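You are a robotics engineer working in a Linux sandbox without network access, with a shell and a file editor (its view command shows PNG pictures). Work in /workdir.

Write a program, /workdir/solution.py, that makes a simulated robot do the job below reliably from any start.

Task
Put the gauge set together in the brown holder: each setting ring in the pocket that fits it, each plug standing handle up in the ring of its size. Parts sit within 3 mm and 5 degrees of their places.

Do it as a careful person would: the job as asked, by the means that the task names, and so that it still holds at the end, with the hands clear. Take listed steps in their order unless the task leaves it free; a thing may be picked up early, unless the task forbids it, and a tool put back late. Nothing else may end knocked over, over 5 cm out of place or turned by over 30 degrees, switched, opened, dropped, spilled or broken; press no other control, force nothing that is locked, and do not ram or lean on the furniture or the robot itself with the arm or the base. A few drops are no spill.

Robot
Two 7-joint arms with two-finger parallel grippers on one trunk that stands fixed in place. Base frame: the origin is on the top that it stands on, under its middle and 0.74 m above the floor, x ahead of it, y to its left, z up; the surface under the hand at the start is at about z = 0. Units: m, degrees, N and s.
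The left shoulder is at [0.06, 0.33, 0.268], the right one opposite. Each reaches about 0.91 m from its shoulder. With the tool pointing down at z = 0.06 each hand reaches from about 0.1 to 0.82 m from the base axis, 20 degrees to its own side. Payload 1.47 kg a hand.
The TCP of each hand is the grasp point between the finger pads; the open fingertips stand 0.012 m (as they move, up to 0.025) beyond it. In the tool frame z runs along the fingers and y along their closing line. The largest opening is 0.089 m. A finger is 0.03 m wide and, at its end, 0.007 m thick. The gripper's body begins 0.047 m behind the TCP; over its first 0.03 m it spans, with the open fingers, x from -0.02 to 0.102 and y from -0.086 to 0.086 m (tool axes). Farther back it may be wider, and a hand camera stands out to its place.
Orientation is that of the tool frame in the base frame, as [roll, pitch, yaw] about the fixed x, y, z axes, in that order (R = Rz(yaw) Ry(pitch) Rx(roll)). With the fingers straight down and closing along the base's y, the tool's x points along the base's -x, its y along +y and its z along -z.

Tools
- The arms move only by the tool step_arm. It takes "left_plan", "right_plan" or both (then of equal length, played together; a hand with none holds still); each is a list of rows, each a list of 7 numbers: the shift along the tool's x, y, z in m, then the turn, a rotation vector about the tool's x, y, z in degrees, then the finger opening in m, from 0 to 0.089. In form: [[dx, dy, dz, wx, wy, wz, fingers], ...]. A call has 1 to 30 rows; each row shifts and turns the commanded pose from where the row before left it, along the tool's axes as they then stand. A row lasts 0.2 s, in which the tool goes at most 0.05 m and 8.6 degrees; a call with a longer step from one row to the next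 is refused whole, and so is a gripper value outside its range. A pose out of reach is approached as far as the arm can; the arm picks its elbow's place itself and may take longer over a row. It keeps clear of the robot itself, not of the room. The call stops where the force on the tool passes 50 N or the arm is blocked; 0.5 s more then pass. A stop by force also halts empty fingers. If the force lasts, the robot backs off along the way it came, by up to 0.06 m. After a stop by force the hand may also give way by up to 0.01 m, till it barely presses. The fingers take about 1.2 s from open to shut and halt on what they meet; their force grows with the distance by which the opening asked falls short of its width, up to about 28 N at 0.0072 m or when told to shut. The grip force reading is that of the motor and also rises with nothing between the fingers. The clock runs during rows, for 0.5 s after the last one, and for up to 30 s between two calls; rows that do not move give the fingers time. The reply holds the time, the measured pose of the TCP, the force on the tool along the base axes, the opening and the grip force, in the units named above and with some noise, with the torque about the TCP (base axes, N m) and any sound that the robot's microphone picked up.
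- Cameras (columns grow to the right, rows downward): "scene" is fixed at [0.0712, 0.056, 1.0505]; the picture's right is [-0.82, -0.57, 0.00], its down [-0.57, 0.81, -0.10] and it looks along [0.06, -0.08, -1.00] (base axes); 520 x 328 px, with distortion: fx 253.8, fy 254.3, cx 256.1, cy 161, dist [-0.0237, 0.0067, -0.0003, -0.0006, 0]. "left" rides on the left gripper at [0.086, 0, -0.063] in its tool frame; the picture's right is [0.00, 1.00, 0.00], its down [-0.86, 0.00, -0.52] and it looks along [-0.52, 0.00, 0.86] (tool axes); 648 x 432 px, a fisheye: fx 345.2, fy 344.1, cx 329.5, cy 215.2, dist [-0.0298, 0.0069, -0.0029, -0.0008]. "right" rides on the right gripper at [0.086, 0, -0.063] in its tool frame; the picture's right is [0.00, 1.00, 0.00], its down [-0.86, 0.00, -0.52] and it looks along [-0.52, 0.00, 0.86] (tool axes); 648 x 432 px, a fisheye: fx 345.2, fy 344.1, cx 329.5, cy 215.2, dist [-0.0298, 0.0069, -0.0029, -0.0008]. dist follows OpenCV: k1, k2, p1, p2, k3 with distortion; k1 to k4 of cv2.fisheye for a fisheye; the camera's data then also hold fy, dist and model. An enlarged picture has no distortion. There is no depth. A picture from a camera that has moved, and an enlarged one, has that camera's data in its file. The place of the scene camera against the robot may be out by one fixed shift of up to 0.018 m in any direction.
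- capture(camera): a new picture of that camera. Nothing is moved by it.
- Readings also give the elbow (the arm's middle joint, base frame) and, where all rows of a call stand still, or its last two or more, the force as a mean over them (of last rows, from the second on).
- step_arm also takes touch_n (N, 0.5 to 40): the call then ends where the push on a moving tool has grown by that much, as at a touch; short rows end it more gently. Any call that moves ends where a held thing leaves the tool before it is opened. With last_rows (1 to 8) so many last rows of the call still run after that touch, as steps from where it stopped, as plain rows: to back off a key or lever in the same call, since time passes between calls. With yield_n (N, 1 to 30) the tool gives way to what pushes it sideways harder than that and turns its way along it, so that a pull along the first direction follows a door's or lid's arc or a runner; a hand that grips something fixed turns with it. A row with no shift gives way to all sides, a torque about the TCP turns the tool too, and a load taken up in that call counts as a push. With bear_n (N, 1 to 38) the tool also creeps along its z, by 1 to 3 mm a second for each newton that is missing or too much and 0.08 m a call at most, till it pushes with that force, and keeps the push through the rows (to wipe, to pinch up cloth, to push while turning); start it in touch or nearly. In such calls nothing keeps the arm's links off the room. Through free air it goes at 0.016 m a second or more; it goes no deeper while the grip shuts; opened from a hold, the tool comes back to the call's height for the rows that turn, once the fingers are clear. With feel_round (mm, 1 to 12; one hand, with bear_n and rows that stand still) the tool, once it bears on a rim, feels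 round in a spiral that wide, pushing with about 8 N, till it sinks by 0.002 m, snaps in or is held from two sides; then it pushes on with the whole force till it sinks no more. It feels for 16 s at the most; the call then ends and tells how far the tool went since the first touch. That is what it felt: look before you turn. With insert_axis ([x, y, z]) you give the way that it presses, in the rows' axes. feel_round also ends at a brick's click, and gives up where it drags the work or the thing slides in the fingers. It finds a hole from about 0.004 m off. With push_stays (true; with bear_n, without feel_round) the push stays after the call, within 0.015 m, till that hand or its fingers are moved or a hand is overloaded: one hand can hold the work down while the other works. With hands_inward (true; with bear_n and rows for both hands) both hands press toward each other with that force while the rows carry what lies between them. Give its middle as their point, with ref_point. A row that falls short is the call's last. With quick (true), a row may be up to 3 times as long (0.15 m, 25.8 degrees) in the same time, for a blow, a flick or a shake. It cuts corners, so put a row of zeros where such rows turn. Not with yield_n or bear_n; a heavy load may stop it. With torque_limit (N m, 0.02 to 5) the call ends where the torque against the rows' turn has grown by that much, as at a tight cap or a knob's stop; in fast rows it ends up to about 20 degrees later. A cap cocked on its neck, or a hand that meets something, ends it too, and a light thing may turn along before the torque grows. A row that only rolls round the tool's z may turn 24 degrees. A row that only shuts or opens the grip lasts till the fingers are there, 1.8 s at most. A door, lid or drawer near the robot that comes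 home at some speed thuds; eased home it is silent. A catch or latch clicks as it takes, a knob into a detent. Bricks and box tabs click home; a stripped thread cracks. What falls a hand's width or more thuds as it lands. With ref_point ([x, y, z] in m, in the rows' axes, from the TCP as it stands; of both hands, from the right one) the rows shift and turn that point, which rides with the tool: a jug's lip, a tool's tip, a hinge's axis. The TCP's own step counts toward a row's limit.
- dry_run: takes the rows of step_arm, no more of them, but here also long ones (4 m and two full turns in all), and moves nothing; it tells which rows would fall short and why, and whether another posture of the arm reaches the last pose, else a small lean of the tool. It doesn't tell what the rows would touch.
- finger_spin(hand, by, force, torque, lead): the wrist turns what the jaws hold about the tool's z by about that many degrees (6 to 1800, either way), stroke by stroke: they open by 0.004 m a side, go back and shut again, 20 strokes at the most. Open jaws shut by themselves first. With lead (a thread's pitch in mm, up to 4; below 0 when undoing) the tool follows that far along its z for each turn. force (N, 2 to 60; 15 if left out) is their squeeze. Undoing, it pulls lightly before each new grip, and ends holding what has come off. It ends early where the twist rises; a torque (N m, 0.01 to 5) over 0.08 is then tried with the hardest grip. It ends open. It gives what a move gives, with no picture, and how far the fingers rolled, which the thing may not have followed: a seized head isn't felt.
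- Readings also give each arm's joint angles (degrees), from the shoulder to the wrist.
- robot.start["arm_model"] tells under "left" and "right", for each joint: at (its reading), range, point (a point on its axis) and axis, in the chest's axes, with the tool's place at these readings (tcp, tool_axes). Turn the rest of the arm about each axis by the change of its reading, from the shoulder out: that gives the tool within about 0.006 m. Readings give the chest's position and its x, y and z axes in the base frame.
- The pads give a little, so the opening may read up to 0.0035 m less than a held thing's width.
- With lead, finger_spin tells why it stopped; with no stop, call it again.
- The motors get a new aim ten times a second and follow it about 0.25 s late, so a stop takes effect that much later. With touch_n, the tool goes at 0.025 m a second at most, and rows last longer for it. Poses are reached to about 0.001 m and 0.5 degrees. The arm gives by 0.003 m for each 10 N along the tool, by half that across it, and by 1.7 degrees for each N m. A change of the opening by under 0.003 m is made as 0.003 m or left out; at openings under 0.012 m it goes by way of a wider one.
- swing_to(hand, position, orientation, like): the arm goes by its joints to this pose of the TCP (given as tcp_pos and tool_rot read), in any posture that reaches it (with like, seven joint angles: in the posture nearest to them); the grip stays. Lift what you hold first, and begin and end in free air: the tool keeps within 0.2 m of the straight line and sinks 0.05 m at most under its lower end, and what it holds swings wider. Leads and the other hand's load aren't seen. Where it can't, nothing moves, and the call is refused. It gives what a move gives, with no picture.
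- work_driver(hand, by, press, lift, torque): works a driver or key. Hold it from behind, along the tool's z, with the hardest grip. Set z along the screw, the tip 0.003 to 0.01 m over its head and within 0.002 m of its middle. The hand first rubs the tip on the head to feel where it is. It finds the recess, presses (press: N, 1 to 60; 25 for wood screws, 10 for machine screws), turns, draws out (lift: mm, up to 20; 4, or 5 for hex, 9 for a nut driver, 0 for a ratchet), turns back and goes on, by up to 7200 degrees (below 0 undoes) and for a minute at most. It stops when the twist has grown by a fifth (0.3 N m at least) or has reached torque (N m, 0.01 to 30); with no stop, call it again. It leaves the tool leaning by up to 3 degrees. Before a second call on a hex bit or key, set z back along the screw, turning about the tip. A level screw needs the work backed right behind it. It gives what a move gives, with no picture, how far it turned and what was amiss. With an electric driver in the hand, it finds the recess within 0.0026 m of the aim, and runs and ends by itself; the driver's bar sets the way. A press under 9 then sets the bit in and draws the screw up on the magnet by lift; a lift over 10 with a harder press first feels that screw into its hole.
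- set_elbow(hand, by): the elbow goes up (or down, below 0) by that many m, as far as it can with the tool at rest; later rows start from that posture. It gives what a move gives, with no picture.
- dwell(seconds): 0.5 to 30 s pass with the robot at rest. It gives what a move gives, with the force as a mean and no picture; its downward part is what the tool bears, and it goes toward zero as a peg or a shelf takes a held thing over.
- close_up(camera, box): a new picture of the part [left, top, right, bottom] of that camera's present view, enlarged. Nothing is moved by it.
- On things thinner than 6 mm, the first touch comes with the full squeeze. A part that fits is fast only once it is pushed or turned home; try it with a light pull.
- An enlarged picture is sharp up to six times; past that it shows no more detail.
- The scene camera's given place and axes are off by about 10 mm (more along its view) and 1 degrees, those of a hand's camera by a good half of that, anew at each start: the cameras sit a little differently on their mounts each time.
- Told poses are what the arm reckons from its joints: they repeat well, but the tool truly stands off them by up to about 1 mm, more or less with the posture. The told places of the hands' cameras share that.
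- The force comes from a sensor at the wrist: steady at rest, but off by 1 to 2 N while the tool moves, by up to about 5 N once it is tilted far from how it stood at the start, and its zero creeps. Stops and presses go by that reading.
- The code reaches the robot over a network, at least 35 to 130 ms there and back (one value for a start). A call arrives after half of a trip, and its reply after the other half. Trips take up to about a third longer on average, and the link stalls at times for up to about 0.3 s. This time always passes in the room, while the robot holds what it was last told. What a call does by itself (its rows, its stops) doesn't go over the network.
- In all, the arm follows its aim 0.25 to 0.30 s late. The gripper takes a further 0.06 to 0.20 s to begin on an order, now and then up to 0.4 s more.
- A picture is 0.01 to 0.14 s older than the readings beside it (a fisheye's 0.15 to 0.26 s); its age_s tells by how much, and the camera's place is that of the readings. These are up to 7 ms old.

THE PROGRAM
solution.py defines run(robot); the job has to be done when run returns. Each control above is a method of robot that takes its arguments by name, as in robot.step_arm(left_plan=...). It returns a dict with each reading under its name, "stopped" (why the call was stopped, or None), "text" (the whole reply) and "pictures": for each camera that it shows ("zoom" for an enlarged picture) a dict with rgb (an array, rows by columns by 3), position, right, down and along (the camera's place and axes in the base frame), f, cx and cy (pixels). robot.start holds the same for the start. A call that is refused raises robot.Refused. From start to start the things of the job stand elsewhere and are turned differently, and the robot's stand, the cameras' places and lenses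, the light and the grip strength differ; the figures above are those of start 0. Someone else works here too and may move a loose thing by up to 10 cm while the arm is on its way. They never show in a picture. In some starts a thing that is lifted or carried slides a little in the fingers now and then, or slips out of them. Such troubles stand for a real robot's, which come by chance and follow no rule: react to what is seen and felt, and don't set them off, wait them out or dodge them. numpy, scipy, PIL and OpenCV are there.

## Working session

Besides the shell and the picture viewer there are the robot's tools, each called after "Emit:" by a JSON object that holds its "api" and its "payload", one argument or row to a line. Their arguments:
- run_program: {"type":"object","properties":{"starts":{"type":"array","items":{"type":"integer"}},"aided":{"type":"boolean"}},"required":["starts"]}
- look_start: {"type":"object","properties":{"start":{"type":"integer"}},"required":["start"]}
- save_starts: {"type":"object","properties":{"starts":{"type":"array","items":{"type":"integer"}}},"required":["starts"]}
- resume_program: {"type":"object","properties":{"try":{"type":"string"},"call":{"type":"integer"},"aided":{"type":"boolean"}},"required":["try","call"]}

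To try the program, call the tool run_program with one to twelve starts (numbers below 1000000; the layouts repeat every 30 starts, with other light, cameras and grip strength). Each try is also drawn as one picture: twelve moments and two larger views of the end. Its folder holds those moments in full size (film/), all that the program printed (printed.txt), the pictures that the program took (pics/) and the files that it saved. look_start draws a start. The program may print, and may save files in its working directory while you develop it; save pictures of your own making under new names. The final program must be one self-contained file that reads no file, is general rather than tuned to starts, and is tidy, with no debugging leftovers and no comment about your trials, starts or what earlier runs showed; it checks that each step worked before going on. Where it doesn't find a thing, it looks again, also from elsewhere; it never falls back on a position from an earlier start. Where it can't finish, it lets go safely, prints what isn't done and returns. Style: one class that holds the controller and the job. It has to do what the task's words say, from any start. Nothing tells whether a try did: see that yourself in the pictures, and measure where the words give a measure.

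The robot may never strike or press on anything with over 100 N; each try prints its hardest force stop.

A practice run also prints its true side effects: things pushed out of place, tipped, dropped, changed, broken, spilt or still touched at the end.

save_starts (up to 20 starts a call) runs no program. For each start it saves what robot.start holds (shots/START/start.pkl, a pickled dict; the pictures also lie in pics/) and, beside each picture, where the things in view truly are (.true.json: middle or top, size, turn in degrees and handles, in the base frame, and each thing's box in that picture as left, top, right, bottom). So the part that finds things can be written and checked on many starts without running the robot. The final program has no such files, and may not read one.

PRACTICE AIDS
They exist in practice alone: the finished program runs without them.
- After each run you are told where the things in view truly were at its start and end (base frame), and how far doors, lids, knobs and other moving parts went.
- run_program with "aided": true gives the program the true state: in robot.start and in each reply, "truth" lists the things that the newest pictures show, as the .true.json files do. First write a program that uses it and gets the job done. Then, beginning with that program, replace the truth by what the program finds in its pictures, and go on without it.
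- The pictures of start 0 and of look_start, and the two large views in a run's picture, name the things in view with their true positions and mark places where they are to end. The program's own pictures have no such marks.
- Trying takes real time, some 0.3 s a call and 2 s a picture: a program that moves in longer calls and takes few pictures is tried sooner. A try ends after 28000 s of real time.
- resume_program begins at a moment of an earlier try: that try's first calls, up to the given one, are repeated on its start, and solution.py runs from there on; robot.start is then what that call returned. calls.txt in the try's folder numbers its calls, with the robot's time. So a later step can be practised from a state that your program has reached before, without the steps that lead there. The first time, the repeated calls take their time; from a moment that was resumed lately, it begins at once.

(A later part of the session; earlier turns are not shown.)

View /workdir/runs/029_start314/film.png

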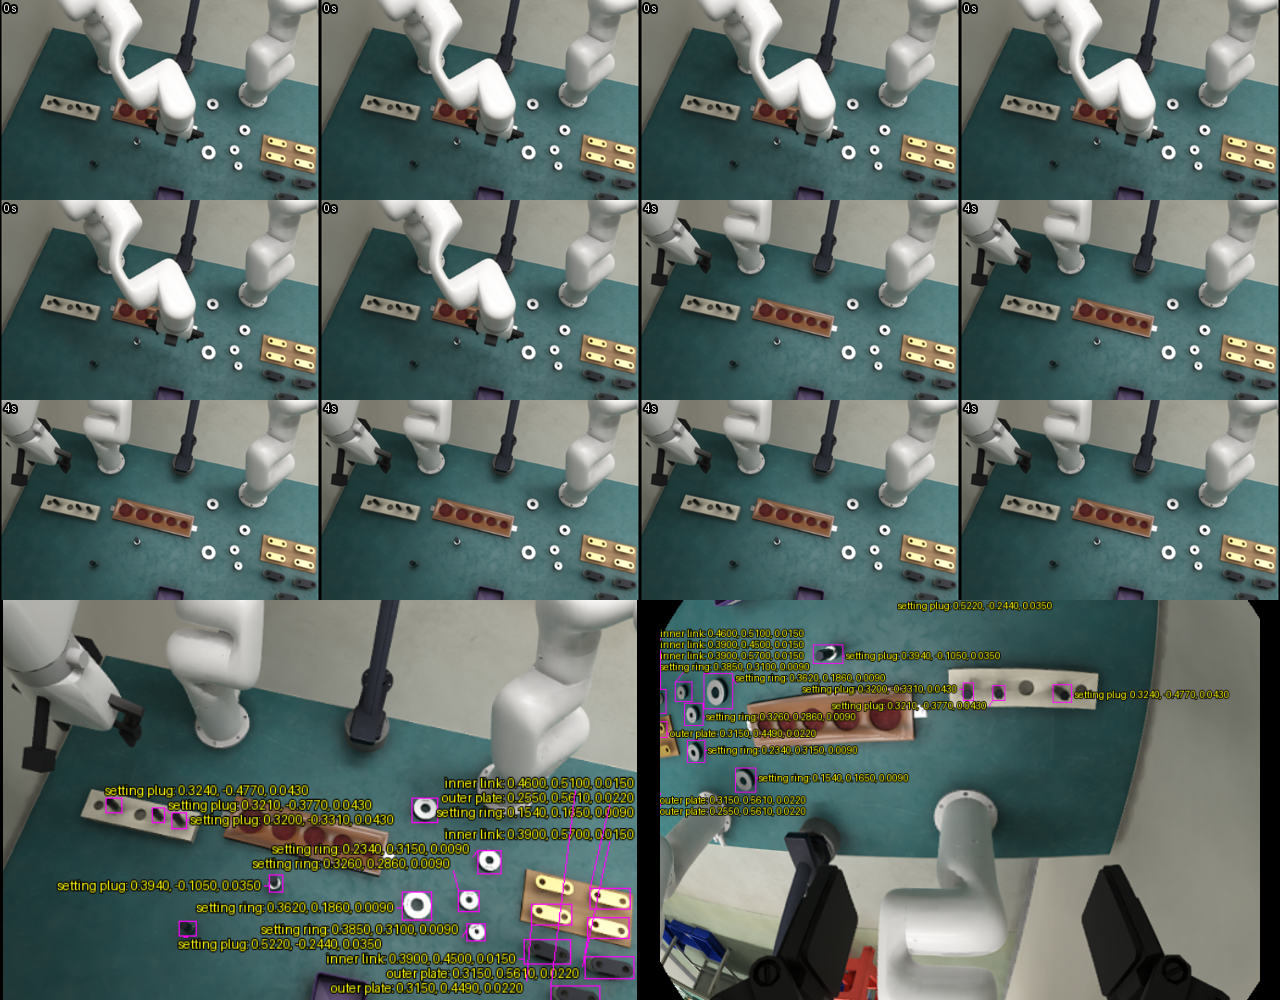

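```bash
cd /workdir; sed -n 570,1000p solution.py
```

```text
        other = upright_fit(middle_of("plug", other.pose))
    return other if other.quality > usual.quality + 0.12 else usual


class GaugeSetJob:
    """Controller and job. A step that fails raises RuntimeError, and the job recovers from it."""

    def __init__(self, robot):
        self.robot = robot
        self.state = robot.start
        self.opening = dict.fromkeys(HANDS, OPEN)
        self.aim = {hand: self.pose(hand) for hand in HANDS}
        self.load = dict.fromkeys(HANDS)
        self.arms = {hand: self.arm_model(hand) for hand in HANDS}
        self.mount = {hand: np.zeros(6) for hand in HANDS}
        self.camera = {}
        for hand in HANDS:
            view = self.make_view(hand, robot.start["pictures"][hand])
            position, axes = view.tool
            self.camera[hand] = Record(offset=(view.origin - position) @ axes,
                                       along=view.axes[:, 2] @ axes, wide=view)
        self.terrain = np.full((len(MAP_X), len(MAP_Y)), CLUTTER_HEIGHT)
        self.table = Record(front=0.66, right=-0.56, left=0.5)
        self.pockets = None
        self.parts = [Record(kind=kind, size=size, pose=None, last_seen=None, grasp=None, grip=None,
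                             tries=0, plans=[], doubted=False, done=False)
                      for kind in ("ring", "plug") for size in SIZES]

    # Kinematics

    def pose(self, hand):
        axes = Rotation.from_euler("xyz", self.state[f"{hand}_tool_rot"], degrees=True)
        return np.array(self.state[f"{hand}_tcp_pos"], float), axes.as_matrix()

    def joints(self, hand):
        return np.radians(self.state[f"{hand}_joint angles"])

    def arm_model(self, hand):
        model = self.state["arm_model"][hand]
        chest = np.array(self.state["chest position"])
        axes = unit(np.array(model["axis"]))
        low, high = np.radians(model["range"]).T
        return Record(at=np.radians(model["at"]), low=low, high=high, axes=axes,
                      points=chest + model["point"], tcp=chest + model["tcp"],
                      tool=np.array(model["tool_axes"]).T,
                      skew=np.array([np.cross(np.eye(3), axis) for axis in axes]))

    def forward(self, hand, q):
        """TCP, tool axes, joint points and joint axes for a batch of postures."""
        arm = self.arms[hand]
        rotation, shift = np.tile(np.eye(3), (len(q), 1, 1)), np.zeros((len(q), 3))
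        points, axes = np.empty((2, len(q), 7, 3))
        for i, skew in enumerate(arm.skew):
            points[:, i] = rotation @ arm.points[i] + shift
            axes[:, i] = rotation @ arm.axes[i]
            angle = (q[:, i] - arm.at[i])[:, None, None]
            rotation = rotation @ (np.eye(3) + np.sin(angle) * skew + (1 - np.cos(angle)) * (skew @ skew))
            shift = points[:, i] - rotation @ arm.points[i]
        return rotation @ arm.tcp + shift, rotation @ arm.tool, points, axes

    def pose_of(self, hand, posture):
        tcp, tool = self.forward(hand, posture[None])[:2]
        return tcp[0], tool[0]

    def inverse(self, hand, positions, axes, seeds, steps=30):
        """Postures near the seeds that reach a batch of poses, and which of them do reach."""
        arm, q = self.arms[hand], seeds
        for step in range(steps + 1):
            tcp, tool, points, joint_axes = self.forward(hand, q)
            error = np.hstack([positions - tcp, 0.25 * rotvec_of(axes @ tool.transpose(0, 2, 1))])
            miss = np.linalg.norm(error, axis=1)
            if step == steps or miss.max() < 3e-4:
                return q, miss < 1e-3
            jacobian = np.concatenate([np.cross(joint_axes, tcp[:, None] - points), 0.25 * joint_axes], 2)
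            pull = (jacobian @ error[..., None])[..., 0]
            jacobian[((q < arm.low + 0.03) & (pull < 0)) | ((q > arm.high - 0.03) & (pull > 0))] = 0
            normal = jacobian.transpose(0, 2, 1) @ jacobian + 2e-4 * np.eye(6)
            change = (jacobian @ np.linalg.solve(normal, error[..., None]))[..., 0]
            change *= np.minimum(1, 0.4 / (np.abs(change).max(axis=1, keepdims=True) + 1e-9))
            q = np.clip(q + change, arm.low + 0.02, arm.high - 0.02)

    def clearances(self, hand, q):
        """Gaps of a batch of postures to the robot itself, to the walls and to the table."""
        tcp, tool, points, axes = self.forward(hand, q)
        shoulder, upper, elbow, wrist = (points[:, None, i] for i in (0, 2, 3, 4))
        forearm = wrist + SIDE[hand] * axes[:, None, 4] * np.array([0, 0.08, 0.16])[:, None]
        centres = np.concatenate([tcp[:, None] + HAND_SPHERES[:, :3] @ tool.transpose(0, 2, 1), forearm], 1)
        radii = np.r_[HAND_SPHERES[:, 3], 0.055, 0.045, 0.045]
        housing = 0.04 * axes[:, None, 1]
        capsules = [(shoulder * [1, 1, 0], shoulder - 0.1 * UP, 0.074), (shoulder - 0.1 * UP, shoulder, 0.063),
                    (shoulder - housing, shoulder + housing, 0.053),
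                    (shoulder, shoulder + 0.6 * (upper - shoulder), 0.05)]
        capsules += [(np.array(a), np.array(b), radius) for a, b, radius in MAST]
        capsules += self.parked_capsules(OTHER[hand])
        robot = np.min([segment_distance(centres, a, b) - radii - radius for a, b, radius in capsules], (0, 2))
        outline = np.concatenate([centres, upper, elbow], axis=1)
        margin = np.r_[np.maximum(radii, 0.04), 0.055, 0.075]
        return robot, (self.wall_gap(outline) - margin).min(axis=1), (outline[..., 2] - margin).min(axis=1)

    def parked_capsules(self, hand):
        """Capsules (end, end, radius) that stand for an arm in its parking posture."""
        tcp, _, points, _ = self.forward(hand, PARKED[None])
        shoulder, upper, elbow, wrist = points[0, [0, 2, 3, 4]]
        inward = np.array([0, -SIDE[hand], 0])
        return [(shoulder * [1, 1, 0], shoulder, 0.075), (shoulder - 0.04 * inward, shoulder + 0.09 * inward, 0.065),
                (shoulder + 0.09 * inward, upper, 0.055), (elbow, wrist, 0.075), (wrist, tcp[0], 0.075)]

    def wall_gap(self, points):
        """Distance of points from the walls, and from the far left corner with its notice board."""
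        x, y, table = points[..., 0], points[..., 1], self.table
        return np.min([table.front - x, y - table.right, np.maximum(table.left - y, table.front - 0.29 - x)], axis=0)

    def posture_cost(self, hand, q):
        """Low for postures with the elbow up, the joints off their ends and room all round."""
        arm = self.arms[hand]
        robot, walls, _ = self.clearances(hand, q)
        points = self.forward(hand, q)[2]
        elbow, wrist = points[:, 3] - points[:, 0], points[:, 4] - points[:, 0]
        swivel = np.sum(elbow * unit(np.cross(wrist, UP)), axis=1)
        slack = np.minimum(q - arm.low, arm.high - q) / np.radians([35, 20, 35, 12, 12, 20, 50])
        cost = (swivel / 0.14) ** 2 + 1.5 * (np.abs(q[:, 4]) > 1.6) + 2 * (np.abs(q[:, 2]) > 1.6)
        cost += 2 * np.sum(np.clip(1 - slack, 0, 1) ** 2, axis=1)
        cost += 3 * np.clip(1 - q[:, 3] / 0.7, 0, 1) + 10 * np.clip(-elbow[:, 2] / 0.1, 0, None)
        cost += 5 * np.clip(1 - robot / 0.02, 0, None) ** 2 + 600 * np.clip(0.003 - robot, 0, None)
        cost += 9 * np.clip(1 - walls / 0.04, 0, None) ** 2
        return np.where((robot > -0.012) & (walls > -0.01), cost, np.inf)

    def rank(self, hand, options, moving=True):
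        """Options (pose, hover, cost) that the hand can take, cheapest first, each with its posture."""
        if not options:
            return []
        seeds = np.array([[swivel, -0.4, -swivel, 2.3, roll * np.sign(spin), -1.1 if roll else 1.1, spin]
                          for swivel in (0, 0.5, -0.5, 1.1, -1.1) for spin in (-1.8, 1.8)
                          for roll in (0, 2.8, -2.8)])
        index = np.repeat(np.arange(len(options)), len(seeds))
        positions, axes = (np.array([option.pose[k] for option in options])[index] for k in (0, 1))
        hovers = np.array([option.hover for option in options])[index]
        q = np.tile(seeds, (len(options), 1))
        reach = positions - self.arms[hand].points[0]
        q[:, 0] -= SIDE[hand] * np.arctan2(reach[:, 1], reach[:, 0])
        q, reached = self.inverse(hand, positions, axes, q)
        if not reached.any():
            return []
        q, index = q[reached], index[reached]
        above, reached = self.inverse(hand, hovers[reached], axes[reached], q, steps=12)
        cost = np.maximum(self.posture_cost(hand, q), self.posture_cost(hand, above))
        cost += np.array([option.cost for option in options])[index]
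        if moving:
            cost += 0.15 * np.linalg.norm(above - self.joints(hand), axis=1)
        ranked = {}
        for i in np.argsort(cost):
            family = (index[i], wrist_turn(above[i]))
            if reached[i] and np.isfinite(cost[i]) and family not in ranked:
                ranked[family] = changed(options[index[i]], hand=hand, cost=cost[i], posture=above[i])
        return list(ranked.values())

    # Motion

    def rows(self, hand, poses, step=0.04, degrees=8.0):
        """Plan rows that take the commanded pose through the given poses in straight lines."""
        rows, (position, axes) = [], self.aim[hand]
        for goal, goal_axes in poses:
            rotvec = rotvec_of(axes.T @ goal_axes)
            count = int(max(np.linalg.norm(goal - position) / step, np.degrees(np.linalg.norm(rotvec)) / degrees)) + 1
            for i in range(count):
                shift = (goal - position) @ axes @ turn(rotvec * i / count)
                rows.append((np.r_[shift, np.degrees(rotvec)] / count).tolist() + [self.opening[hand]])
            position, axes = goal, goal_axes
        return rows

    def still(self, hand, count=1):
        return [[0.0] * 6 + [self.opening[hand]]] * count

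    def take_reply(self, hand, reply, aim):
        """Store the readings; the aim stands for the commanded pose while the tool is close to it."""
        self.state = reply
        position, axes = self.pose(hand)
        near = np.linalg.norm(aim[0] - position) < 0.002
        aligned = np.linalg.norm(rotvec_of(aim[1].T @ axes)) < 0.015
        self.aim[hand] = (aim[0] if near else position, aim[1] if aligned else axes)
        return reply["stopped"]

    def move(self, hand, *poses, step=0.04, **options):
        """Go through the poses; returns why the hand was stopped, or None."""
        rows = self.rows(hand, poses, step) + ([] if options else self.still(hand))
        for first in range(0, len(rows), 30):
            reply = self.robot.step_arm(**{f"{hand}_plan": rows[first:first + 30]}, **options)
            if self.take_reply(hand, reply, poses[-1]):
                return reply["stopped"]
        return None

    def go(self, hand, *poses, **options):
        """A move through free air, which has to arrive."""
        stopped = self.move(hand, *poses, **options)
        if stopped or np.linalg.norm(self.pose(hand)[0] - poses[-1][0]) > 0.006:
            raise RuntimeError(f"the {hand} hand did not arrive: {stopped or 'out of reach'}")

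    def press_down(self, hand, **options):
        """Creep straight down until the hand bears on something with a light force."""
        self.state = self.robot.step_arm(**{f"{hand}_plan": self.still(hand, 12)}, bear_n=6,
                                         insert_axis=(-self.aim[hand][1][2]).tolist(), **options)
        self.aim[hand] = self.pose(hand)

    def set_fingers(self, hand, opening):
        self.opening[hand] = float(np.clip(opening, 0, OPEN))
        reply = self.robot.step_arm(**{f"{hand}_plan": self.still(hand, 2)})
        self.take_reply(hand, reply, self.aim[hand])
        return reply[f"{hand}_width"]

    def dry_run(self, hand, poses, step=0.06, degrees=25.0):
        rows = self.rows(hand, poses, step, degrees)
        if len(rows) > 30:
            return self.dry_run(hand, poses, step * 1.5, degrees * 1.5)
        return self.robot.dry_run(**{f"{hand}_plan": rows})["text"]

    def in_reach(self, hand, *poses):
        return "fall short" not in self.dry_run(hand, poses)

    def lowest_point(self, hand, axes):
        """How far the hand and its load reach below the TCP at an orientation."""
        points = self.hand_points(self.state[f"{hand}_width"])
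        if self.load[hand]:
            points = np.vstack([points, self.load[hand].grip[0]])
        return -(points @ axes[2]).min()

    def rise(self, hand, height):
        """Lift until the lowest point of hand and load is at a height; give way where the robot is in the way."""
        position, axes = self.aim[hand]
        lift = height + self.lowest_point(hand, axes) - position[2]
        if lift < 0.004:
            return
        away = [unit((position - self.arms[side].points[0]) * [1, 1, 0]) for side in HANDS]
        drifts = (np.zeros(3), -axes[:, 2] * [1, 1, 0], *away, np.array([1.0, 0, 0]))
        for straight, slope in ((min(lift, 0.03), 0.6), (0.0, 1.2)):
            for drift in drifts:
                top = position + lift * UP + (lift - straight) * slope * drift
                path = [(position + straight * UP, axes), (top, axes)]
                if self.in_reach(hand, *path):
                    return self.go(hand, *path, step=0.025)
        raise RuntimeError(f"the {hand} hand found no way up")

    def swing(self, hand, pose, posture):
        orientation = Rotation.from_matrix(pose[1]).as_euler("xyz", degrees=True)
        try:
            reply = self.robot.swing_to(hand=hand, position=pose[0].tolist(), orientation=orientation.tolist(),
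                                        like=np.degrees(posture).tolist())
        except self.robot.Refused:
            return False
        if self.take_reply(hand, reply, pose):
            raise RuntimeError(f"the {hand} hand was stopped on its way: {reply['stopped']}")
        return True

    def swing_costs(self, hand, postures):
        """Cost of turning the joints evenly between any two postures.

        A way is barred if it nears the walls or the things, and dear if it nears the robot or strays far.
        """
        i, j = np.triu_indices(len(postures), 1)
        q = np.linspace(postures[i], postures[j], 16).reshape(-1, 7)
        tcp = self.forward(hand, q)[0].reshape(16, -1, 3)
        gaps = np.reshape([*self.clearances(hand, q), tcp[..., 2].ravel()], (4, 16, -1))
        enough = np.array([0.008, 0.02, 0.14, np.inf])[:, None]
        robot, walls, table, sink = np.minimum(gaps[:, [0, -1]].min(axis=1), enough) - gaps.min(axis=1)
        stray = segment_distance(tcp, tcp[0], tcp[-1]).max(axis=0)
        cost = 1 + np.linalg.norm(postures[i] - postures[j], axis=1) + RISK_COST * ((sink > 0.045) | (stray > 0.19))
        cost += RISK_COST * np.clip(robot / 0.004 - 1, 0, 3)
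        costs = np.zeros((len(postures),) * 2)
        costs[i, j] = costs[j, i] = np.where((walls > 0.004) | (table > 0.025), np.inf, cost)
        return costs

    def stopovers(self, hand, ends):
        """Roomy postures that may lie between two others: arm raised, wrist as it is or nearly straight."""
        arms = [RAISED, FOLDED, ends[:, :4].mean(axis=0), *ends[:, :4]]
        arms += [[q[0], arm[1], q[2], arm[3]] for q in ends for arm in (RAISED, FOLDED)]
        wrists = [[roll, np.clip(bend, -most, most), spin]
                  for roll, bend, spin in ends[:, 4:] for most in (0.35, np.pi)]
        postures = np.array([np.r_[arm, wrist] for arm in arms for wrist in wrists])
        robot, walls, table = self.clearances(hand, postures)
        return postures[(robot > 0.02) & (walls > 0.03) & (table > 0.12)]

    def leave_other_arm(self, hand):
        """Draw a hand that is close to the other arm out to the front."""
        position, axes = self.aim[hand]
        front = (np.r_[0.36, 0.05 * SIDE[OTHER[hand]], position[2]], axes)
        if np.linalg.norm((position - self.arms[OTHER[hand]].points[0])[:2]) < 0.2 and self.in_reach(hand, front):
            self.go(hand, front)

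    def travel(self, hand, pose, posture):
        """Swing to a pose high over the table, by way of other postures if the direct way is not clear."""
        self.rise(hand, SWING_HEIGHT)
        self.leave_other_arm(hand)
        ends = np.array([posture, self.joints(hand)])
        postures, here = np.vstack([ends, self.stopovers(hand, ends)]), 1
        refused = np.zeros((len(postures),) * 2, bool)
        for _ in range(6):
            postures[here] = self.joints(hand)
            costs = np.where(refused | refused.T, np.inf, self.swing_costs(hand, postures))
            step = dijkstra(costs, indices=0, return_predecessors=True)[1][here]
            if step < 0:
                break
            if not self.swing(hand, self.pose_of(hand, postures[step]) if step else pose, postures[step]):
                refused[here, step] = True
            elif step == 0:
                return True
            else:
                here = step
        return False

    def visit(self, hand, options, tries=6):
        """Go to the hover point of the best option from which the hand gets on to its pose."""
        for option in self.rank(hand, options)[:tries]:
            if self.travel(hand, (option.hover, option.pose[1]), option.posture):
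                if option.hover is option.pose[0]:
                    return True
                if self.in_reach(hand, option.pose):
                    self.go(hand, option.pose)
                    return True
        return False

    def park(self, hand):
        """Take the hand high up to its own side, out of the other one's way."""
        pose = self.pose_of(hand, PARKED)
        if np.linalg.norm(self.pose(hand)[0] - pose[0]) > 0.02 and not self.travel(hand, pose, PARKED):
            raise RuntimeError(f"the {hand} hand found no way to its side")

    @staticmethod
    def hand_points(opening):
        """Points on the outside of the fingers, gripper body, camera and wrist, in tool axes."""
        tip, half = fingertip(opening), opening / 2
        fingers = [[x, side * (half + y), tip - z] for x in (-0.015, 0, 0.015) for side in (-1, 1)
                   for y, z in ((0.001, 0), (0.008, 0), (0.016, 0.02), (0.03, 0.045))]
        body = [[x, y, -0.047] for x in (-0.02, 0.02) for y in (-0.07, -0.035, 0, 0.035, 0.07)]
        camera = [[x, y, z] for x in (0.07, 0.102) for y in (-0.02, 0.02) for z in (-0.047, -0.08)]
        wrist = [0.048 * circle(8) - z * UP for z in (0.1, 0.15, 0.2, 0.25)]
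        return np.vstack([fingers, body, camera, *wrist])

    # Pictures

    def make_view(self, hand, picture):
        left, _, right = np.linalg.svd(np.array([picture[k] for k in ("right", "down", "along")]).T)
        fisheye = picture.get("model") == "fisheye"
        view = Record(hand=hand, rgb=picture["rgb"], features={}, tool=self.pose(hand),
                      told=(np.array(picture["position"], float), left @ right),
                      focal=np.array([picture["f"], picture.get("fy", picture["f"])]),
                      centre=np.array([picture["cx"], picture["cy"]]),
                      dist=np.r_[np.array(picture["dist"])[::-1], 1] if fisheye else None)
        self.apply_mount(view, self.mount[hand])
        view.hidden = self.finger_mask(view) if fisheye else np.zeros(view.rgb.shape[:2], bool)
        return view

    @staticmethod
    def apply_mount(view, mount):
        """Correct the told camera pose by a shift and a turn in the camera's own axes."""
        view.origin = view.told[0] + view.told[1] @ mount[:3]
        view.axes = view.told[1] @ turn(mount[3:])

    def finger_mask(self, view):
        """Pixels of a whole picture that show the fingers or lie outside the lens's circle."""
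        width = self.state[f"{view.hand}_width"]
        mask = (cv2.dilate(view.rgb.max(axis=2), np.ones((5, 5))) < 4).astype(np.uint8)
        for side in (-1, 1):
            corners = np.array([[x, side * (width / 2 + y), fingertip(width) - z] for x in (-0.02, 0.02)
                                for y, z in ((-0.006, -0.006), (0.016, -0.006), (-0.006, 0.08), (0.045, 0.07))])
            outline = project(view, view.tool[0] + corners @ view.tool[1].T)
            cv2.fillConvexPoly(mask, cv2.convexHull(outline.astype(np.int32)), 1)
        return cv2.dilate(mask, np.ones((9, 9))) > 0

    def picture(self, hand):
        return self.make_view(hand, self.robot.capture(camera=hand)["pictures"][hand])

    def close_up(self, hand, points):
        """An enlarged picture that takes in the given points of the base frame."""
        wide = self.camera[hand].wide
        position, axes = self.pose(hand)
        self.apply_mount(wide, self.mount[hand])
        pixels = project(wide, wide.tool[0] + (points - position) @ axes @ wide.tool[1].T)
        size = np.array(wide.rgb.shape[1::-1])
        half = np.clip(np.ptp(pixels, axis=0).max() / 2 + 6, 54, size[1] / 2)
        middle = np.clip((pixels.min(axis=0) + pixels.max(axis=0)) / 2, half, size - half)
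        box = np.r_[middle - half, middle + half].astype(int).tolist()
        return self.make_view(hand, self.robot.close_up(camera=hand, box=box)["pictures"]["zoom"])

    def aim_camera(self, hand, target, distance, yaws, pitch, costs):
        """Bring the camera to a distance from a point, looking at it, at one of the yaws."""
        camera, options = self.camera[hand], []
        for yaw, cost in zip(yaws, costs):
            axes = tool_axes(yaw, pitch)
            position = target - axes @ (camera.offset + distance * camera.along)
            lift = SWING_HEIGHT + self.lowest_point(hand, axes) - position[2]
            hover = position + lift * UP if lift > 0 else position
            options.append(Record(pose=(position, axes), hover=hover, cost=cost))
        if not self.visit(hand, options, tries=4):
            return False
        self.set_fingers(hand, OPEN)
        return True

    # The table and the holder

    def overview(self, hand):
        """A whole picture, which also adds to the map."""
        view = self.picture(hand)
        self.chart(view)
        return view

    def chart(self, view):
        """Mark where a view shows the bare table. The walls are taken to stand at its edges."""
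        grid = level_grid(MAP_X, MAP_Y, 0.0)
        steep = np.linalg.norm(grid[..., :2] - view.origin[:2], axis=-1) < 2 * view.origin[2]
        colour = np.nan_to_num(sample(feature(view, "table"), project(view, grid))) * steep
        if (colour > 0.2).any():
            self.terrain[colour > max(0.2, 0.5 * np.median(colour[colour > 0.2]))] = 0.0
        wide = ndimage.binary_opening(self.terrain == 0, np.ones((9, 9)))
        table = self.table
        table.front = np.max(MAP_X[wide.any(axis=1)] - 0.01, initial=table.front)
        table.right = np.min(MAP_Y[wide.any(axis=0)] + 0.01, initial=table.right)
        far_strip = wide[np.abs(table.front - 0.16 - MAP_X) < 0.04]
        table.left = np.max(MAP_Y[far_strip.all(axis=0)] - 0.01, initial=table.left)

    def scan(self, hand, attempt=0):
        """Overlapping pictures of the hand's half of the table; each attempt looks from other places."""
        self.park(OTHER[hand])
        shift, yaw = ((0.0, 180), (0.05, 140), (-0.04, 220))[attempt % 3]
        views = []
        for y in (-0.06, -0.30, -0.54) if hand == "right" else (0.16, 0.34):
            for x, pitch in ((0.22, 3), (0.46, 36)):
                target = np.array([x + shift, max(y + shift, self.table.right + 0.18), 0.0])
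                if self.aim_camera(hand, target, 0.40 - abs(shift), (yaw - 15, yaw, yaw + 15), pitch, (0.5, 0, 0.5)):
                    views.append(self.overview(hand))
        return views

    @staticmethod
```

Emit:
{"api": "save_starts", "payload": {
  "starts": [314]
}}

```text
shots/314: start.pkl, pics/000_scene.true.json, pics/000_right.true.json, pics/000_left.true.json
```

```bash
cd /workdir; sed -n 1000,1679p solution.py
```

```text
    @staticmethod
    def felt_patches(view):
        """Middle and radius of each round patch of red felt in a view."""
        cell = 0.001
        xs, ys = (np.arange(c - 0.45, c + 0.45, cell) for c in view.origin[:2])
        felt = np.nan_to_num(sample(feature(view, "felt"), project(view, level_grid(xs, ys, HOLDER_TOP))))
        mask = ndimage.binary_opening(ndimage.gaussian_filter(felt, 1.0) > 0.5, np.ones((5, 5)))
        patches = []
        for contour in cv2.findContours(mask.astype(np.uint8), cv2.RETR_EXTERNAL, cv2.CHAIN_APPROX_NONE)[0]:
            (j, i), radius = cv2.minEnclosingCircle(contour)
            if 0.012 < radius * cell < 0.035 and cv2.contourArea(contour) > 0.65 * np.pi * radius ** 2:
                patches.append(np.array([xs[0] + i * cell, ys[0] + j * cell, radius * cell]))
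        return patches

    def find_pockets(self, views):
        """Rough middles of the pockets, smallest first; None unless the views show a row of all five."""
        patches = np.array([patch for view in views for patch in self.felt_patches(view)]).reshape(-1, 3)
        close = np.linalg.norm(patches[:, None, :2] - patches[:, :2], axis=-1) < 0.02
        pockets = [np.median(patches[close[i]], axis=0) for i in peaks(patches, close.sum(axis=1), 0, 0.035, 5)]
        if len(pockets) < len(BORES):
            return None
        pockets = np.array(sorted(pockets, key=lambda pocket: pocket[2]))
        gaps = np.linalg.norm(np.diff(pockets[:, :2], axis=0), axis=1) - POCKET_RADII[1:] - POCKET_RADII[:-1]
        return pockets[:, :2] if np.abs(pockets[:, 2] - POCKET_RADII).max() < 0.005 and gaps.max() < 0.04 else None

    @staticmethod
    def pocket_rim(view, middle, radius, reach):
        """Rays to a pocket's rim near a guess, with the middle that they give; None if it isn't seen."""
        outward = circle(72)
        middle = np.r_[middle[:2], HOLDER_TOP]
        for reach in (reach, 0.0015):
            pixels = project(view, middle + radius * outward)
            normals = project(view, middle + (radius + reach) * outward) - pixels
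            span = np.median(np.linalg.norm(normals, axis=1))
            offsets, rise = find_steps(feature(view, "light"), pixels, unit(normals), min(span, 30))
            seen = rise > 0.1
            if seen.mean() < 0.45:
                return None
            directions = rays(view, (pixels + offsets[:, None] * unit(normals))[seen])
            points = meet_level(view, directions, HOLDER_TOP)[:, :2]
            fit = least_squares(lambda c: np.linalg.norm(points - c[:2], axis=1) - c[2], np.r_[middle[:2], radius],
                                loss="cauchy", f_scale=0.0003, x_scale=0.001)
            middle[:2] = fit.x[:2]
        good = np.abs(fit.fun) < 0.0006
        if good.sum() < 0.45 * len(outward) or abs(fit.x[2] - radius) > 0.003:
            return None
        return Record(rays=directions[good], middle=middle, share=good.sum() / len(outward))

    def calibrate(self, hand, views):
        """Add looks at the pockets from all round to the views; fit their places and the camera's mounting."""
        self.park(OTHER[hand])
        nearest = self.pockets[np.argsort(np.linalg.norm(self.pockets - [0.3, 0.2 * SIDE[hand]], axis=1))]
        wanted = len(views) + 5
        for yaw, pitch, which in ((0, 0, 1), (80, 25, 2), (180, -5, 0), (280, 25, 2), (330, 20, 0),
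                                  (130, 0, 1), (230, 0, 2), (30, 10, 0), (180, 20, 1)):
            target, yaws = np.r_[nearest[which], HOLDER_TOP], (yaw - 20, yaw, yaw + 20)
            if len(views) < wanted and self.aim_camera(hand, target, 0.21, yaws, pitch, (0.3, 0, 0.3)):
                views.append(self.overview(hand))
        sightings = []
        for view in views:
            for patch in self.felt_patches(view):
                distance = np.linalg.norm(self.pockets - patch[:2], axis=1)
                size = distance.argmin()
                rim = self.pocket_rim(view, patch, POCKET_RADII[size], 0.005)
                steep = np.linalg.norm(patch[:2] - view.origin[:2]) < 0.9 * view.origin[2]
                if distance[size] < 0.026 and steep and rim and rim.share > 0.75:
                    sightings.append(Record(view=view, size=size, rays=rim.rays[::2]))
        if len({id(sighting.view) for sighting in sightings}) < 4:
            raise RuntimeError(f"the {hand} camera sees too little of the holder")

        def residuals(x):
            pockets, errors = x[6:].reshape(-1, 2), []
            for sighting in sightings:
                self.apply_mount(sighting.view, x[:6])
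                points = meet_level(sighting.view, sighting.rays, HOLDER_TOP)
                radii = np.linalg.norm(points[:, :2] - pockets[sighting.size], axis=1)
                errors.append((radii - radii.mean()) * 0.2 / np.linalg.norm(points - sighting.view.origin, axis=1))
            return np.concatenate(errors + [0.03 * x[:6], 0.01 * (pockets - self.pockets).ravel()])

        fit = least_squares(residuals, np.r_[np.zeros(6), self.pockets.ravel()],
                            loss="soft_l1", f_scale=0.0005, x_scale=0.01)
        if np.median(np.abs(fit.fun)) > 0.001:
            raise RuntimeError(f"the {hand} camera's pictures of the holder disagree")
        self.mount[hand], self.pockets = fit.x[:6], fit.x[6:].reshape(-1, 2)
        for view in views:
            self.apply_mount(view, self.mount[hand])

    def heights(self, skip=None):
        """Map of the heights of all that stands on the table, but for one part."""
        off_holder = segment_distance(level_grid(MAP_X, MAP_Y, 0.0), *np.c_[self.pockets[[0, -1]], [0, 0]])
        heights = np.where(off_holder < 0.065, np.minimum(self.terrain, HOLDER_TOP), self.terrain)
        heights = ndimage.grey_opening(heights, 3)
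        heights[off_holder < POCKET_RADII[-1] + 0.008] = HOLDER_TOP
        for part in self.parts:
            if part.pose is not None and part is not skip:
                inside = self.footprint(part, 0.002)
                heights[inside] = np.maximum(heights[inside], outline_of(part.kind, part.size, part.pose)[:, 2].max())
        return heights

    @staticmethod
    def footprint(part, margin):
        """Cells of the map within a margin of a part."""
        foot, axes = part.pose
        radius, height = (RING_DIAMETERS[part.size] / 2, RING_HEIGHT) if part.kind == "ring" else (0.011, PLUG_HEIGHT)
        ends = np.array([foot, foot + height * axes[:, 2]]) * [1, 1, 0]
        return segment_distance(level_grid(MAP_X, MAP_Y, 0.0), *ends) < radius + margin

    @staticmethod
    def overlap(heights, points):
        """How far points reach below the heights of a map."""
        i = np.clip(np.rint((points[..., 0] - MAP_X[0]) / CELL).astype(int), 0, len(MAP_X) - 1)
        j = np.clip(np.rint((points[..., 1] - MAP_Y[0]) / CELL).astype(int), 0, len(MAP_Y) - 1)
        return heights[i, j] - points[..., 2]

    # Finding the parts

    def part(self, kind, size):
        return next(part for part in self.parts if (part.kind, part.size) == (kind, size))

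    def plug_places(self):
        return [middle_of("plug", part.pose) for part in self.parts if part.kind == "plug" and part.pose is not None]

    def is_known(self, seed):
        """Whether a seed is just a part whose place is known, as its view shows it."""
        back = TO_BAND * (seed.kind == "plug")
        sight = unit(seed.middle - back * seed.axis - seed.view.origin)
        marks = [middle_of(part.kind, part.pose) - back * part.pose[1][:, 2]
                 for part in self.parts if part.kind == seed.kind and part.pose is not None]
        return any(np.linalg.norm(np.cross(mark - seed.view.origin, sight)) < 0.014 for mark in marks)

    def look_at(self, seed, others, avoid):
        """Bring a camera to a seed, from a side where no other plug is in line and away from yaws to avoid."""
        yaws = np.arange(0, 360, 20)
        sights = np.c_[np.cos(np.radians(yaws)), np.sin(np.radians(yaws)), 0 * yaws]
        costs = np.zeros(len(yaws))
        for other in others:
            offset = (other - seed.middle) * [1, 1, 0]
            if 0.025 < np.linalg.norm(offset) < 0.12:
                costs[np.linalg.norm(np.cross(sights, offset), axis=1) < 0.028] = 5
        for sight in avoid:
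            costs += 6 * (sights @ sight > 0.7)
        upright_plug = seed.kind == "plug" and seed.axis[2] > 0.9
        for hand in HANDS[::-1] if seed.middle[1] > 0.07 else HANDS:
            self.park(OTHER[hand])
            for pitch in (-18, -5) if upright_plug else (15, 0):
                if self.aim_camera(hand, seed.middle - 0.01 * UP, 0.21, yaws, pitch, costs):
                    avoid.append(unit(self.pose(hand)[1] @ self.camera[hand].along * [1, 1, 0]))
                    return hand
        return None

    def inspect(self, seed, seeds, lost):
        """Pose and size of the part that a seed stands for, or None; adds what else is seen to the seeds."""
        others = self.plug_places() + [s.middle for s in seeds if s.kind == "plug" and s.score > 1.1]
        likely = np.array([1.0 if self.part(seed.kind, size).pose is None else 0.3 for size in SIZES])
        avoid, evidence = [], np.zeros(len(BORES))
        for _ in range(3):
            hand = self.look_at(seed, others, avoid)
            if hand is None:
                return None
            fresh = [s for s in seeds_in(self.overview(hand), seed.kind, lost) if not self.is_known(s)]
            seeds += fresh
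            near = [s for s in fresh if np.linalg.norm(s.middle[:2] - seed.middle[:2]) < 0.035]
            if not near:
                return None
            seed = max(near, key=lambda s: s.score)
            guess = pose_at(seed.kind, seed.middle, align(UP, seed.axis))
            view = self.close_up(hand, outline_of(seed.kind, SIZES[-1], guess, 0.008))
            if seed.kind == "ring":
                fit = measure_ring(view, seed.middle, seed.axis, lost if is_lying(seed.axis) else SIZES, 0.006)
                if fit.share > 0.6:
                    return fit
            else:
                fit = measure_plug(view, seed.middle, seed.axis, likely.argmax(), 0.008)
                middle, axis = middle_of("plug", fit.pose), fit.pose[1][:, 2]
                fits = [measure_plug(view, middle, axis, size, 0.004) if fit.share > 0.4 else fit for size in SIZES]
                shown = np.array([plug_size_evidence(view, fit) * (fit.share > 0.5) for fit in fits])
                if is_lying(axis):   # highlights on a lying head look like the flanks of a thinner one
                    shown[:np.flatnonzero(shown >= 0.3 * shown.max())[-1]] = 0
                evidence += likely * shown
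                fit = fits[evidence.argmax()]
                if fit.share > 0.6 and evidence.max() > max(0.1, 1.8 * np.sort(evidence)[-2]):
                    return fit
            if seed.score < 0.9:
                return None
        return None

    def identify(self, kind, views, least=0.8, lost=()):
        """Inspect the seeds of a kind in the views, down to a least score, until no such part is missing."""
        seeds, spent = [seed for view in views for seed in seeds_in(view, kind, lost)], []
        for _ in range(14):
            seeds = sorted((s for s in seeds if s.score > least and self.wall_gap(s.middle) > 0 and not self.is_known(s)
                            and all(np.linalg.norm(s.middle[:2] - place[:2]) > 0.022 for place in spent)),
                           key=lambda s: s.score)
            if not seeds or all(part.pose is not None for part in self.parts if part.kind == kind):
                return
            seed = seeds.pop()
            fit = self.inspect(seed, seeds, lost)
            spent.append(middle_of(kind, fit.pose) if fit else seed.middle)
            if fit and not self.part(kind, fit.size).done:
                self.note_pose(self.part(kind, fit.size), fit.pose)

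    def note_pose(self, part, pose):
        """Keep a part's pose and take its first place out of the map of other things. A raised plug is in a stand."""
        part.pose = pose
        if part.last_seen is None:
            in_stand = part.kind == "plug" and pose[0][2] > STAND_FLOOR / 2
            inside = self.footprint(part, 0.05 if in_stand else 0.008)
            self.terrain[inside] = np.minimum(self.terrain[inside], STAND_TOP * in_stand)

    def survey(self):
        """Find the holder, calibrate both cameras on it, and find the parts."""
        views = []
        for attempt in range(3):
            views += self.scan("right", attempt)
            self.pockets = self.find_pockets(views)
            if self.pockets is not None:
                break
        else:
            raise RuntimeError("the holder was not found")
        self.calibrate("right", views)
        left = self.scan("left")
        self.calibrate("left", left)
        self.terrain[:] = CLUTTER_HEIGHT
        for view in views + left:
            self.chart(view)
        for kind in ("ring", "plug"):
            self.identify(kind, views + left)

    def lookouts(self, near):
        """Sets of views, each with the least score of a seed worth a look: round a place, then all over the table."""
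        avoid = []
        for attempt, least in enumerate((1.1, 0.8, 0.8)):
            for _ in range(0 if near is None else 2):
                hand = self.look_at(Record(kind="ring", middle=np.r_[near[:2], 0.12]), [], avoid)
                if hand:
                    yield [self.overview(hand)], least
            for hand in HANDS[::-1] if near is not None and near[1] > 0.07 else HANDS:
                yield self.scan(hand, attempt), least

    def search(self, part):
        for views, least in self.lookouts(part.last_seen):
            self.identify(part.kind, views, least, lost=[part.size])
            if part.pose is not None:
                return
        part.tries += TRIES // 2
        raise RuntimeError("it was not found")

    # Planning grasps

    def seat(self, part):
        return np.r_[self.pockets[part.size], POCKET_FLOOR]

    @staticmethod
    def grasps(part):
        """Groups of grasps of a part, cheapest first. The last ones of a lying part only shift it to a better place."""
        axes, plug, lying = part.pose[1], part.kind == "plug", is_lying(part.pose[1][:, 2])
        if plug:
            along, width = 0.055, HANDLE_FLATS[part.size]
            holds = ((0, along, width), (0, 0.012, BORES[part.size]), (90, PLUG_HEIGHT / 2, PLUG_HEIGHT))
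        else:
            along, width = 0.0224, RING_DIAMETERS[part.size]
            holds = ((0, RING_HEIGHT / 2, width), (90, RING_HEIGHT / 2, RING_HEIGHT))
        lean = align(UP, axes[:, 2])
        for pitch, cost in PITCHES[f"lying {part.kind}" if lying else part.kind]:
            first = np.sign(pitch) * lean[2] if lying else axes[:, 0] @ lean
            group = []
            for step in range(1 if lying else 24):
                tool = lean @ tool_axes(yaw_of(first) + 15 * step, pitch)
< truncated lines 269-383 >
...ose(part, place):
        part.pose, part.last_seen, part.done = None, place, False

    def holds(self, hand):
        part = self.load[hand]
        return part is not None and -0.004 < self.state[f"{hand}_width"] - part.grasp.width < 0.004

    def reach_for(self, part):
        """Bring an open hand over a part; returns the plan that is followed."""
        for _ in range(6):
            plan = self.plan_grasp(part)
            if plan is None:
                break
            part.plans.append(plan)
            hand, plan.outcome = plan.hand, "unreached"
            self.park(OTHER[hand])
            above = self.lifted(hand, plan.pose, CLEAR_HEIGHT)
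            if self.travel(hand, (plan.hover, plan.pose[1]), plan.posture) and self.in_reach(hand, above, plan.pose):
                self.opening[hand] = plan.opening
                self.go(hand, above)
                return plan
        raise RuntimeError("no hand can reach it")

    def feel_down(self, plan, goal):
        """Go gently to a grasp; a touch just short of it comes from what the part rests on."""
        touched = self.move(plan.hand, goal, step=0.005, touch_n=4)
        position, axes = self.pose(plan.hand)
        if np.linalg.norm(position - goal[0]) > 0.006:
            plan.outcome = "obstructed" if touched else "unreached"
            raise RuntimeError("a finger met something on the way" if touched else "the arm does not get down to it")
        if touched:
            self.go(plan.hand, (position + 0.0015 * UP, axes))

    def pick(self, part):
        """Take a part; returns the plan that was followed. A part that is only shifted counts as upright as it lies."""
        plan = part.grasp = self.reach_for(part)
        hand = plan.hand
        self.remeasure(hand, part)
        goal = self.grasp_pose(part, plan)
        self.go(hand, self.lifted(hand, goal, CLEAR_HEIGHT))
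        self.feel_down(plan, goal)
        self.remeasure(hand, part)
        goal = self.grasp_pose(part, plan)
        if np.linalg.norm(goal[0] - self.pose(hand)[0]) > 0.001:
            self.feel_down(plan, goal)
        outline = outline_of(part.kind, part.size, part.pose)
        stance = part.pose if plan.stands else (np.r_[outline[:, :2].mean(axis=0), outline[:, 2].min()], np.eye(3))
        self.load[hand], part.grip = part, squared(part.kind, self.seen_from(self.pose(hand), stance))
        self.set_fingers(hand, 0.0)
        if not self.holds(hand):
            plan.outcome = "obstructed"
            raise RuntimeError("the fingers did not close on it")
        part.pose, plan.outcome = None, "held"
        return plan

    def measure_grip(self, hand, view):
        """Find the held part in a close view: as it was last, or slid and turned in the fingers."""
        part, (position, axes) = self.load[hand], view.tool
        middle = position + axes @ middle_of(part.kind, part.grip)

        def best_fit(leans, slack):
            guesses = [pose_at(part.kind, middle, axes @ turn([0, lean, 0]) @ part.grip[1] @ turn(spin * UP))
                       for lean in np.radians(leans) for spin in (HANDLE_SPINS if part.kind == "plug" else [0])]
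            return fit_pose(view, part.kind, part.size, guesses, slack, 0.012, held=True)

        firm, slid = best_fit([0], HELD_SLACK), best_fit([0, -7, 7, -15, 15, -24, 24], SLID_SLACK)
        fit = slid if slid.quality > firm.quality + 0.08 else firm
        if fit.quality > 0.45:
            part.grip = self.seen_from(view.tool, fit.pose)
        return fit

    def held_outline(self, hand, margin):
        part, (position, axes) = self.load[hand], self.pose(hand)
        return position + outline_of(part.kind, part.size, part.grip, margin) @ axes.T

    def upright_at(self, hand, foot):
        """The tool pose nearest the present one that stands the held part upright on a spot."""
        grip, axes = self.load[hand].grip, self.aim[hand][1]
        axes = align(axes @ grip[1][:, 2], UP) @ axes
        return foot - axes @ grip[0], axes

    def foot_height(self, hand):
        position, axes = self.pose(hand)
        return (position + axes @ self.load[hand].grip[0])[2]

    def low_path(self, hand, option, bow):
        """Poses that lead just clear of all things to above an option, or None.

        The tool may turn either way round, and the way bows out from the arm's own foot.
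        """
        (position, axes), (goal, goal_axes) = self.aim[hand], self.lifted(hand, option.pose, CLEAR_HEIGHT)
        outward = bow * unit(((position + goal) / 2 - self.arms[hand].points[0]) * [1, 1, 0])
        short = np.radians((yaw_of(goal_axes[:, 1]) - yaw_of(axes[:, 1]) + 180) % 360 - 180)
        for yaw in (short, short - np.copysign(2 * np.pi, short)):
            rest = rotvec_of(axes.T @ turn(-yaw * UP) @ goal_axes)
            poses = [(position + t * (goal - position) + 4 * t * (1 - t) * outward,
                      turn(t * yaw * UP) @ axes @ turn(t * rest)) for t in np.arange(1, 9) / 8]
            path = [self.lifted(hand, pose, CLEAR_HEIGHT) for pose in poses]
            q = self.joints(hand)[None]
            limit = max(self.posture_cost(hand, np.vstack([q, option.posture]))) + 6
            for pose in path:
                q, reached = self.inverse(hand, pose[0][None], pose[1][None], q)
                if not (reached and self.posture_cost(hand, q) < limit):
                    break
            else:
                if self.in_reach(hand, *path, option.pose):
                    return path
        return None

    def carry(self, hand, foot):
        """Bring the held part upright over a spot: low and slowly, so that it can't fall far, or else with a swing."""
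        part = self.load[hand]
        self.rise(hand, CLEAR_HEIGHT)
        options = [option for option in self.rank(hand, self.place_options(part, part.grasp, part.grip, foot))
                   if wrist_turn(option.posture) == wrist_turn(self.joints(hand))]
        for bow, option in product((0.0, 0.08, 0.15), options):
            if option.cost < options[0].cost + 6 and (path := self.low_path(hand, option, bow)):
                self.go(hand, *path, step=0.025)
                return True
        for option in options[:6]:
            hover, above = (option.hover, option.pose[1]), self.lifted(hand, option.pose, CLEAR_HEIGHT)
            if self.travel(hand, hover, option.posture) and self.in_reach(hand, above, option.pose):
                self.go(hand, above, step=0.025)
                return True
        return False

    def sight_seat(self, hand, part):
        """Measure the held part and the place that it goes to in one picture; returns that place."""
        seat = self.seat(part)
        view = self.close_up(hand, np.vstack([self.held_outline(hand, 0.008),
                                              outline_of("ring", part.size, (seat, np.eye(3)), 0.004)]))
        self.measure_grip(hand, view)
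        if part.kind == "ring":
            rim = self.pocket_rim(view, seat, POCKET_RADII[part.size], 0.004)
            return np.r_[rim.middle[:2], POCKET_FLOOR] if rim else seat
        ring = self.part("ring", part.size)
        fit = measure_ring(view, seat + RING_HEIGHT * UP, UP, [part.size], 0.004, POCKET_FLOOR)
        if self.sits(ring, fit):
            return np.r_[fit.pose[0][:2], POCKET_FLOOR]
        if ring.doubted:
            return seat
        ring.doubted, ring.done = True, False
        raise RuntimeError("its ring does not seem to sit right")

    def insert(self, hand, part):
        """Lower the held part into its place. If it catches, press lightly, and then feel round for the opening."""
        rim = HOLDER_TOP if part.kind == "ring" else POCKET_FLOOR + RING_HEIGHT
        home = POCKET_FLOOR + (0.002 if part.kind == "ring" else 0.004)
        for attempt in range(3):
            seat = self.sight_seat(hand, part)
            over = np.r_[seat[:2], rim + 0.012]
            self.go(hand, self.upright_at(hand, over), step=0.02)
            if part.kind == "ring" or (self.camera[hand].offset - part.grip[0]) @ part.grip[1][:, 2] > PLUG_HEIGHT:
                self.measure_grip(hand, self.close_up(hand, self.held_outline(hand, 0.01)))
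                self.go(hand, self.upright_at(hand, over))
            self.move(hand, self.upright_at(hand, seat - 0.005 * UP), step=0.002, touch_n=3)
            for feeling in ({}, {"feel_round": 4 + attempt}):
                if self.holds(hand) and self.foot_height(hand) > home:
                    self.press_down(hand, **feeling)
            if not self.holds(hand):
                raise RuntimeError("it slipped out of the fingers")
            if self.foot_height(hand) <= home:
                return
            self.rise(hand, CLEAR_HEIGHT)
        raise RuntimeError("it does not go in")

    def release(self, hand):
        """Let go of the held part and draw the hand up."""
        part, (position, axes) = self.load[hand], self.pose(hand)
        self.set_fingers(hand, self.state[f"{hand}_width"] + RELEASE)
        part.pose, self.load[hand] = (position + axes @ part.grip[0], axes @ part.grip[1]), None
        if not part.grasp.stands:
            self.lose(part, part.pose[0])
        self.rise(hand, CLEAR_HEIGHT)
        self.set_fingers(hand, OPEN)

    def sits(self, part, fit):
        """Whether a fit shows a part upright on the floor of its pocket. One of a ring's two edges may be hidden."""
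        dx, dy, dz = fit.pose[0] - self.seat(part)
        share = max(fit.shares) if part.kind == "ring" else fit.share
        return share > 0.5 and np.hypot(dx, dy) < 0.004 and abs(dz) < 0.003 and tilt_of(fit.pose[1]) < 3

    def confirm(self, part, hand=None):
        """Check that a part is in its place: from where a hand is, then from other sides."""
        seated = (self.seat(part), np.eye(3))
        seed, avoid = Record(kind=part.kind, middle=middle_of(part.kind, seated), axis=UP), []
        for look in range(3):
            if look or hand is None:
                hand = self.look_at(seed, self.plug_places(), avoid)
            if hand and self.sits(part, self.measure(hand, part, seated, POCKET_FLOOR, 0.006)):
                part.pose, part.done = seated, True
                return True
        self.lose(part, seated[0])
        return False

    def free_spot(self, near):
        """The foot of a free place on the bare table, close to a point."""
        room = ndimage.distance_transform_edt(self.heights() == 0) * CELL
        grid = level_grid(MAP_X, MAP_Y, 0.0)
        cost = np.linalg.norm(grid[..., :2] - near[:2], axis=-1) + 10 * np.clip(0.08 - room, 0, None)
        return grid[np.unravel_index(cost.argmin(), cost.shape)]

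    def put_down(self, hand, spot):
        """Lower the held part onto a spot under the hand and let go of it."""
        if self.load[hand].kind == "plug" and self.load[hand].grasp.stands:
            self.measure_grip(hand, self.close_up(hand, self.held_outline(hand, 0.01)))
        self.go(hand, self.upright_at(hand, spot + 0.02 * UP), step=0.02)
        self.move(hand, self.upright_at(hand, spot - 0.01 * UP), step=0.002, touch_n=2)
        self.release(hand)

    def set_aside(self, hand):
        """Stand the held part on a free place, if possible on one that both hands reach."""
        for near in ([0.38, 0.03 * SIDE[hand]], [0.36, 0.2 * SIDE[hand]], self.pose(hand)[0]):
            spot = self.free_spot(np.array(near))
            if self.carry(hand, spot):
                return self.put_down(hand, spot)
        raise RuntimeError("there is no free place within reach")

    def assemble(self, part):
        """One attempt to bring a part from wherever it is to its place."""
        if part.pose is not None and np.linalg.norm(part.pose[0] - self.seat(part)) < 0.005 and self.confirm(part):
            return
        if part.pose is None:
            self.search(part)
        plan = self.pick(part)
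        if not (plan.direct and self.carry(plan.hand, self.seat(part))):
            return self.set_aside(plan.hand)
        self.insert(plan.hand, part)
        self.release(plan.hand)
        if not self.confirm(part, plan.hand):
            raise RuntimeError("it does not sit right")

    def recover(self, hand):
        """After a failed step: put down what is held, or note that it is lost, and lift the hand."""
        part = self.load[hand]
        if self.holds(hand):
            self.set_aside(hand)
        elif part:
            position, axes = self.pose(hand)
            self.lose(part, position + axes @ part.grip[0])
            self.load[hand] = None
            self.set_fingers(hand, part.grasp.opening)
        self.rise(hand, CLEAR_HEIGHT)

    def let_go(self, hand):
        """The last resort for a held part: straight down until it rests on something."""
        position, axes = self.pose(hand)
        self.move(hand, (position - (self.foot_height(hand) + 0.005) * UP, axes), step=0.005, touch_n=4)
        self.release(hand)

    @staticmethod
    def attempt(topic, step, *arguments):
        """Run a step; tell what went wrong if it fails. No failure may end the job with a part in the air."""
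        try:
            step(*arguments)
        except Exception as trouble:
            print(f"Trouble with {topic}: {trouble}.")
            return False
        return True

    def free_hands(self):
        for hand in HANDS:
            topic = f"the {hand} hand"
            if not any(self.attempt(topic, self.recover, hand) for _ in range(2)) and self.load[hand]:
                self.attempt(topic, self.let_go, hand)

    @staticmethod
    def name(part):
        return f"the {BORES[part.size] * 1000:.0f} mm {part.kind}"

    def next_part(self):
        """The first part that is still worth a try; a plug has to wait for its ring."""
        return next((part for part in self.parts if not part.done and part.tries < TRIES
                     and (part.kind == "ring" or self.part("ring", part.size).done)), None)

    def final_check(self):
        """Look at each pair once more, since later work may have disturbed it."""
        for size in SIZES:
            ring, plug = self.part("ring", size), self.part("plug", size)
            if ring.done:
                self.confirm(plug if plug.done else ring)

    def run(self):
        if any(self.attempt("the survey", self.survey) for _ in range(2)):
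            while self.next_part():
                while part := self.next_part():
                    part.tries += 1
                    if not self.attempt(self.name(part), self.assemble, part):
                        self.free_hands()
                self.attempt("the final check", self.final_check)
        for hand in HANDS:
            self.attempt(f"the {hand} hand", self.park, hand)
        missing = [self.name(part) for part in self.parts if not part.done]
        print(f"Not in place: {', '.join(missing)}." if missing else "All rings and plugs are in place.")


def run(robot):
    GaugeSetJob(robot).run()
```

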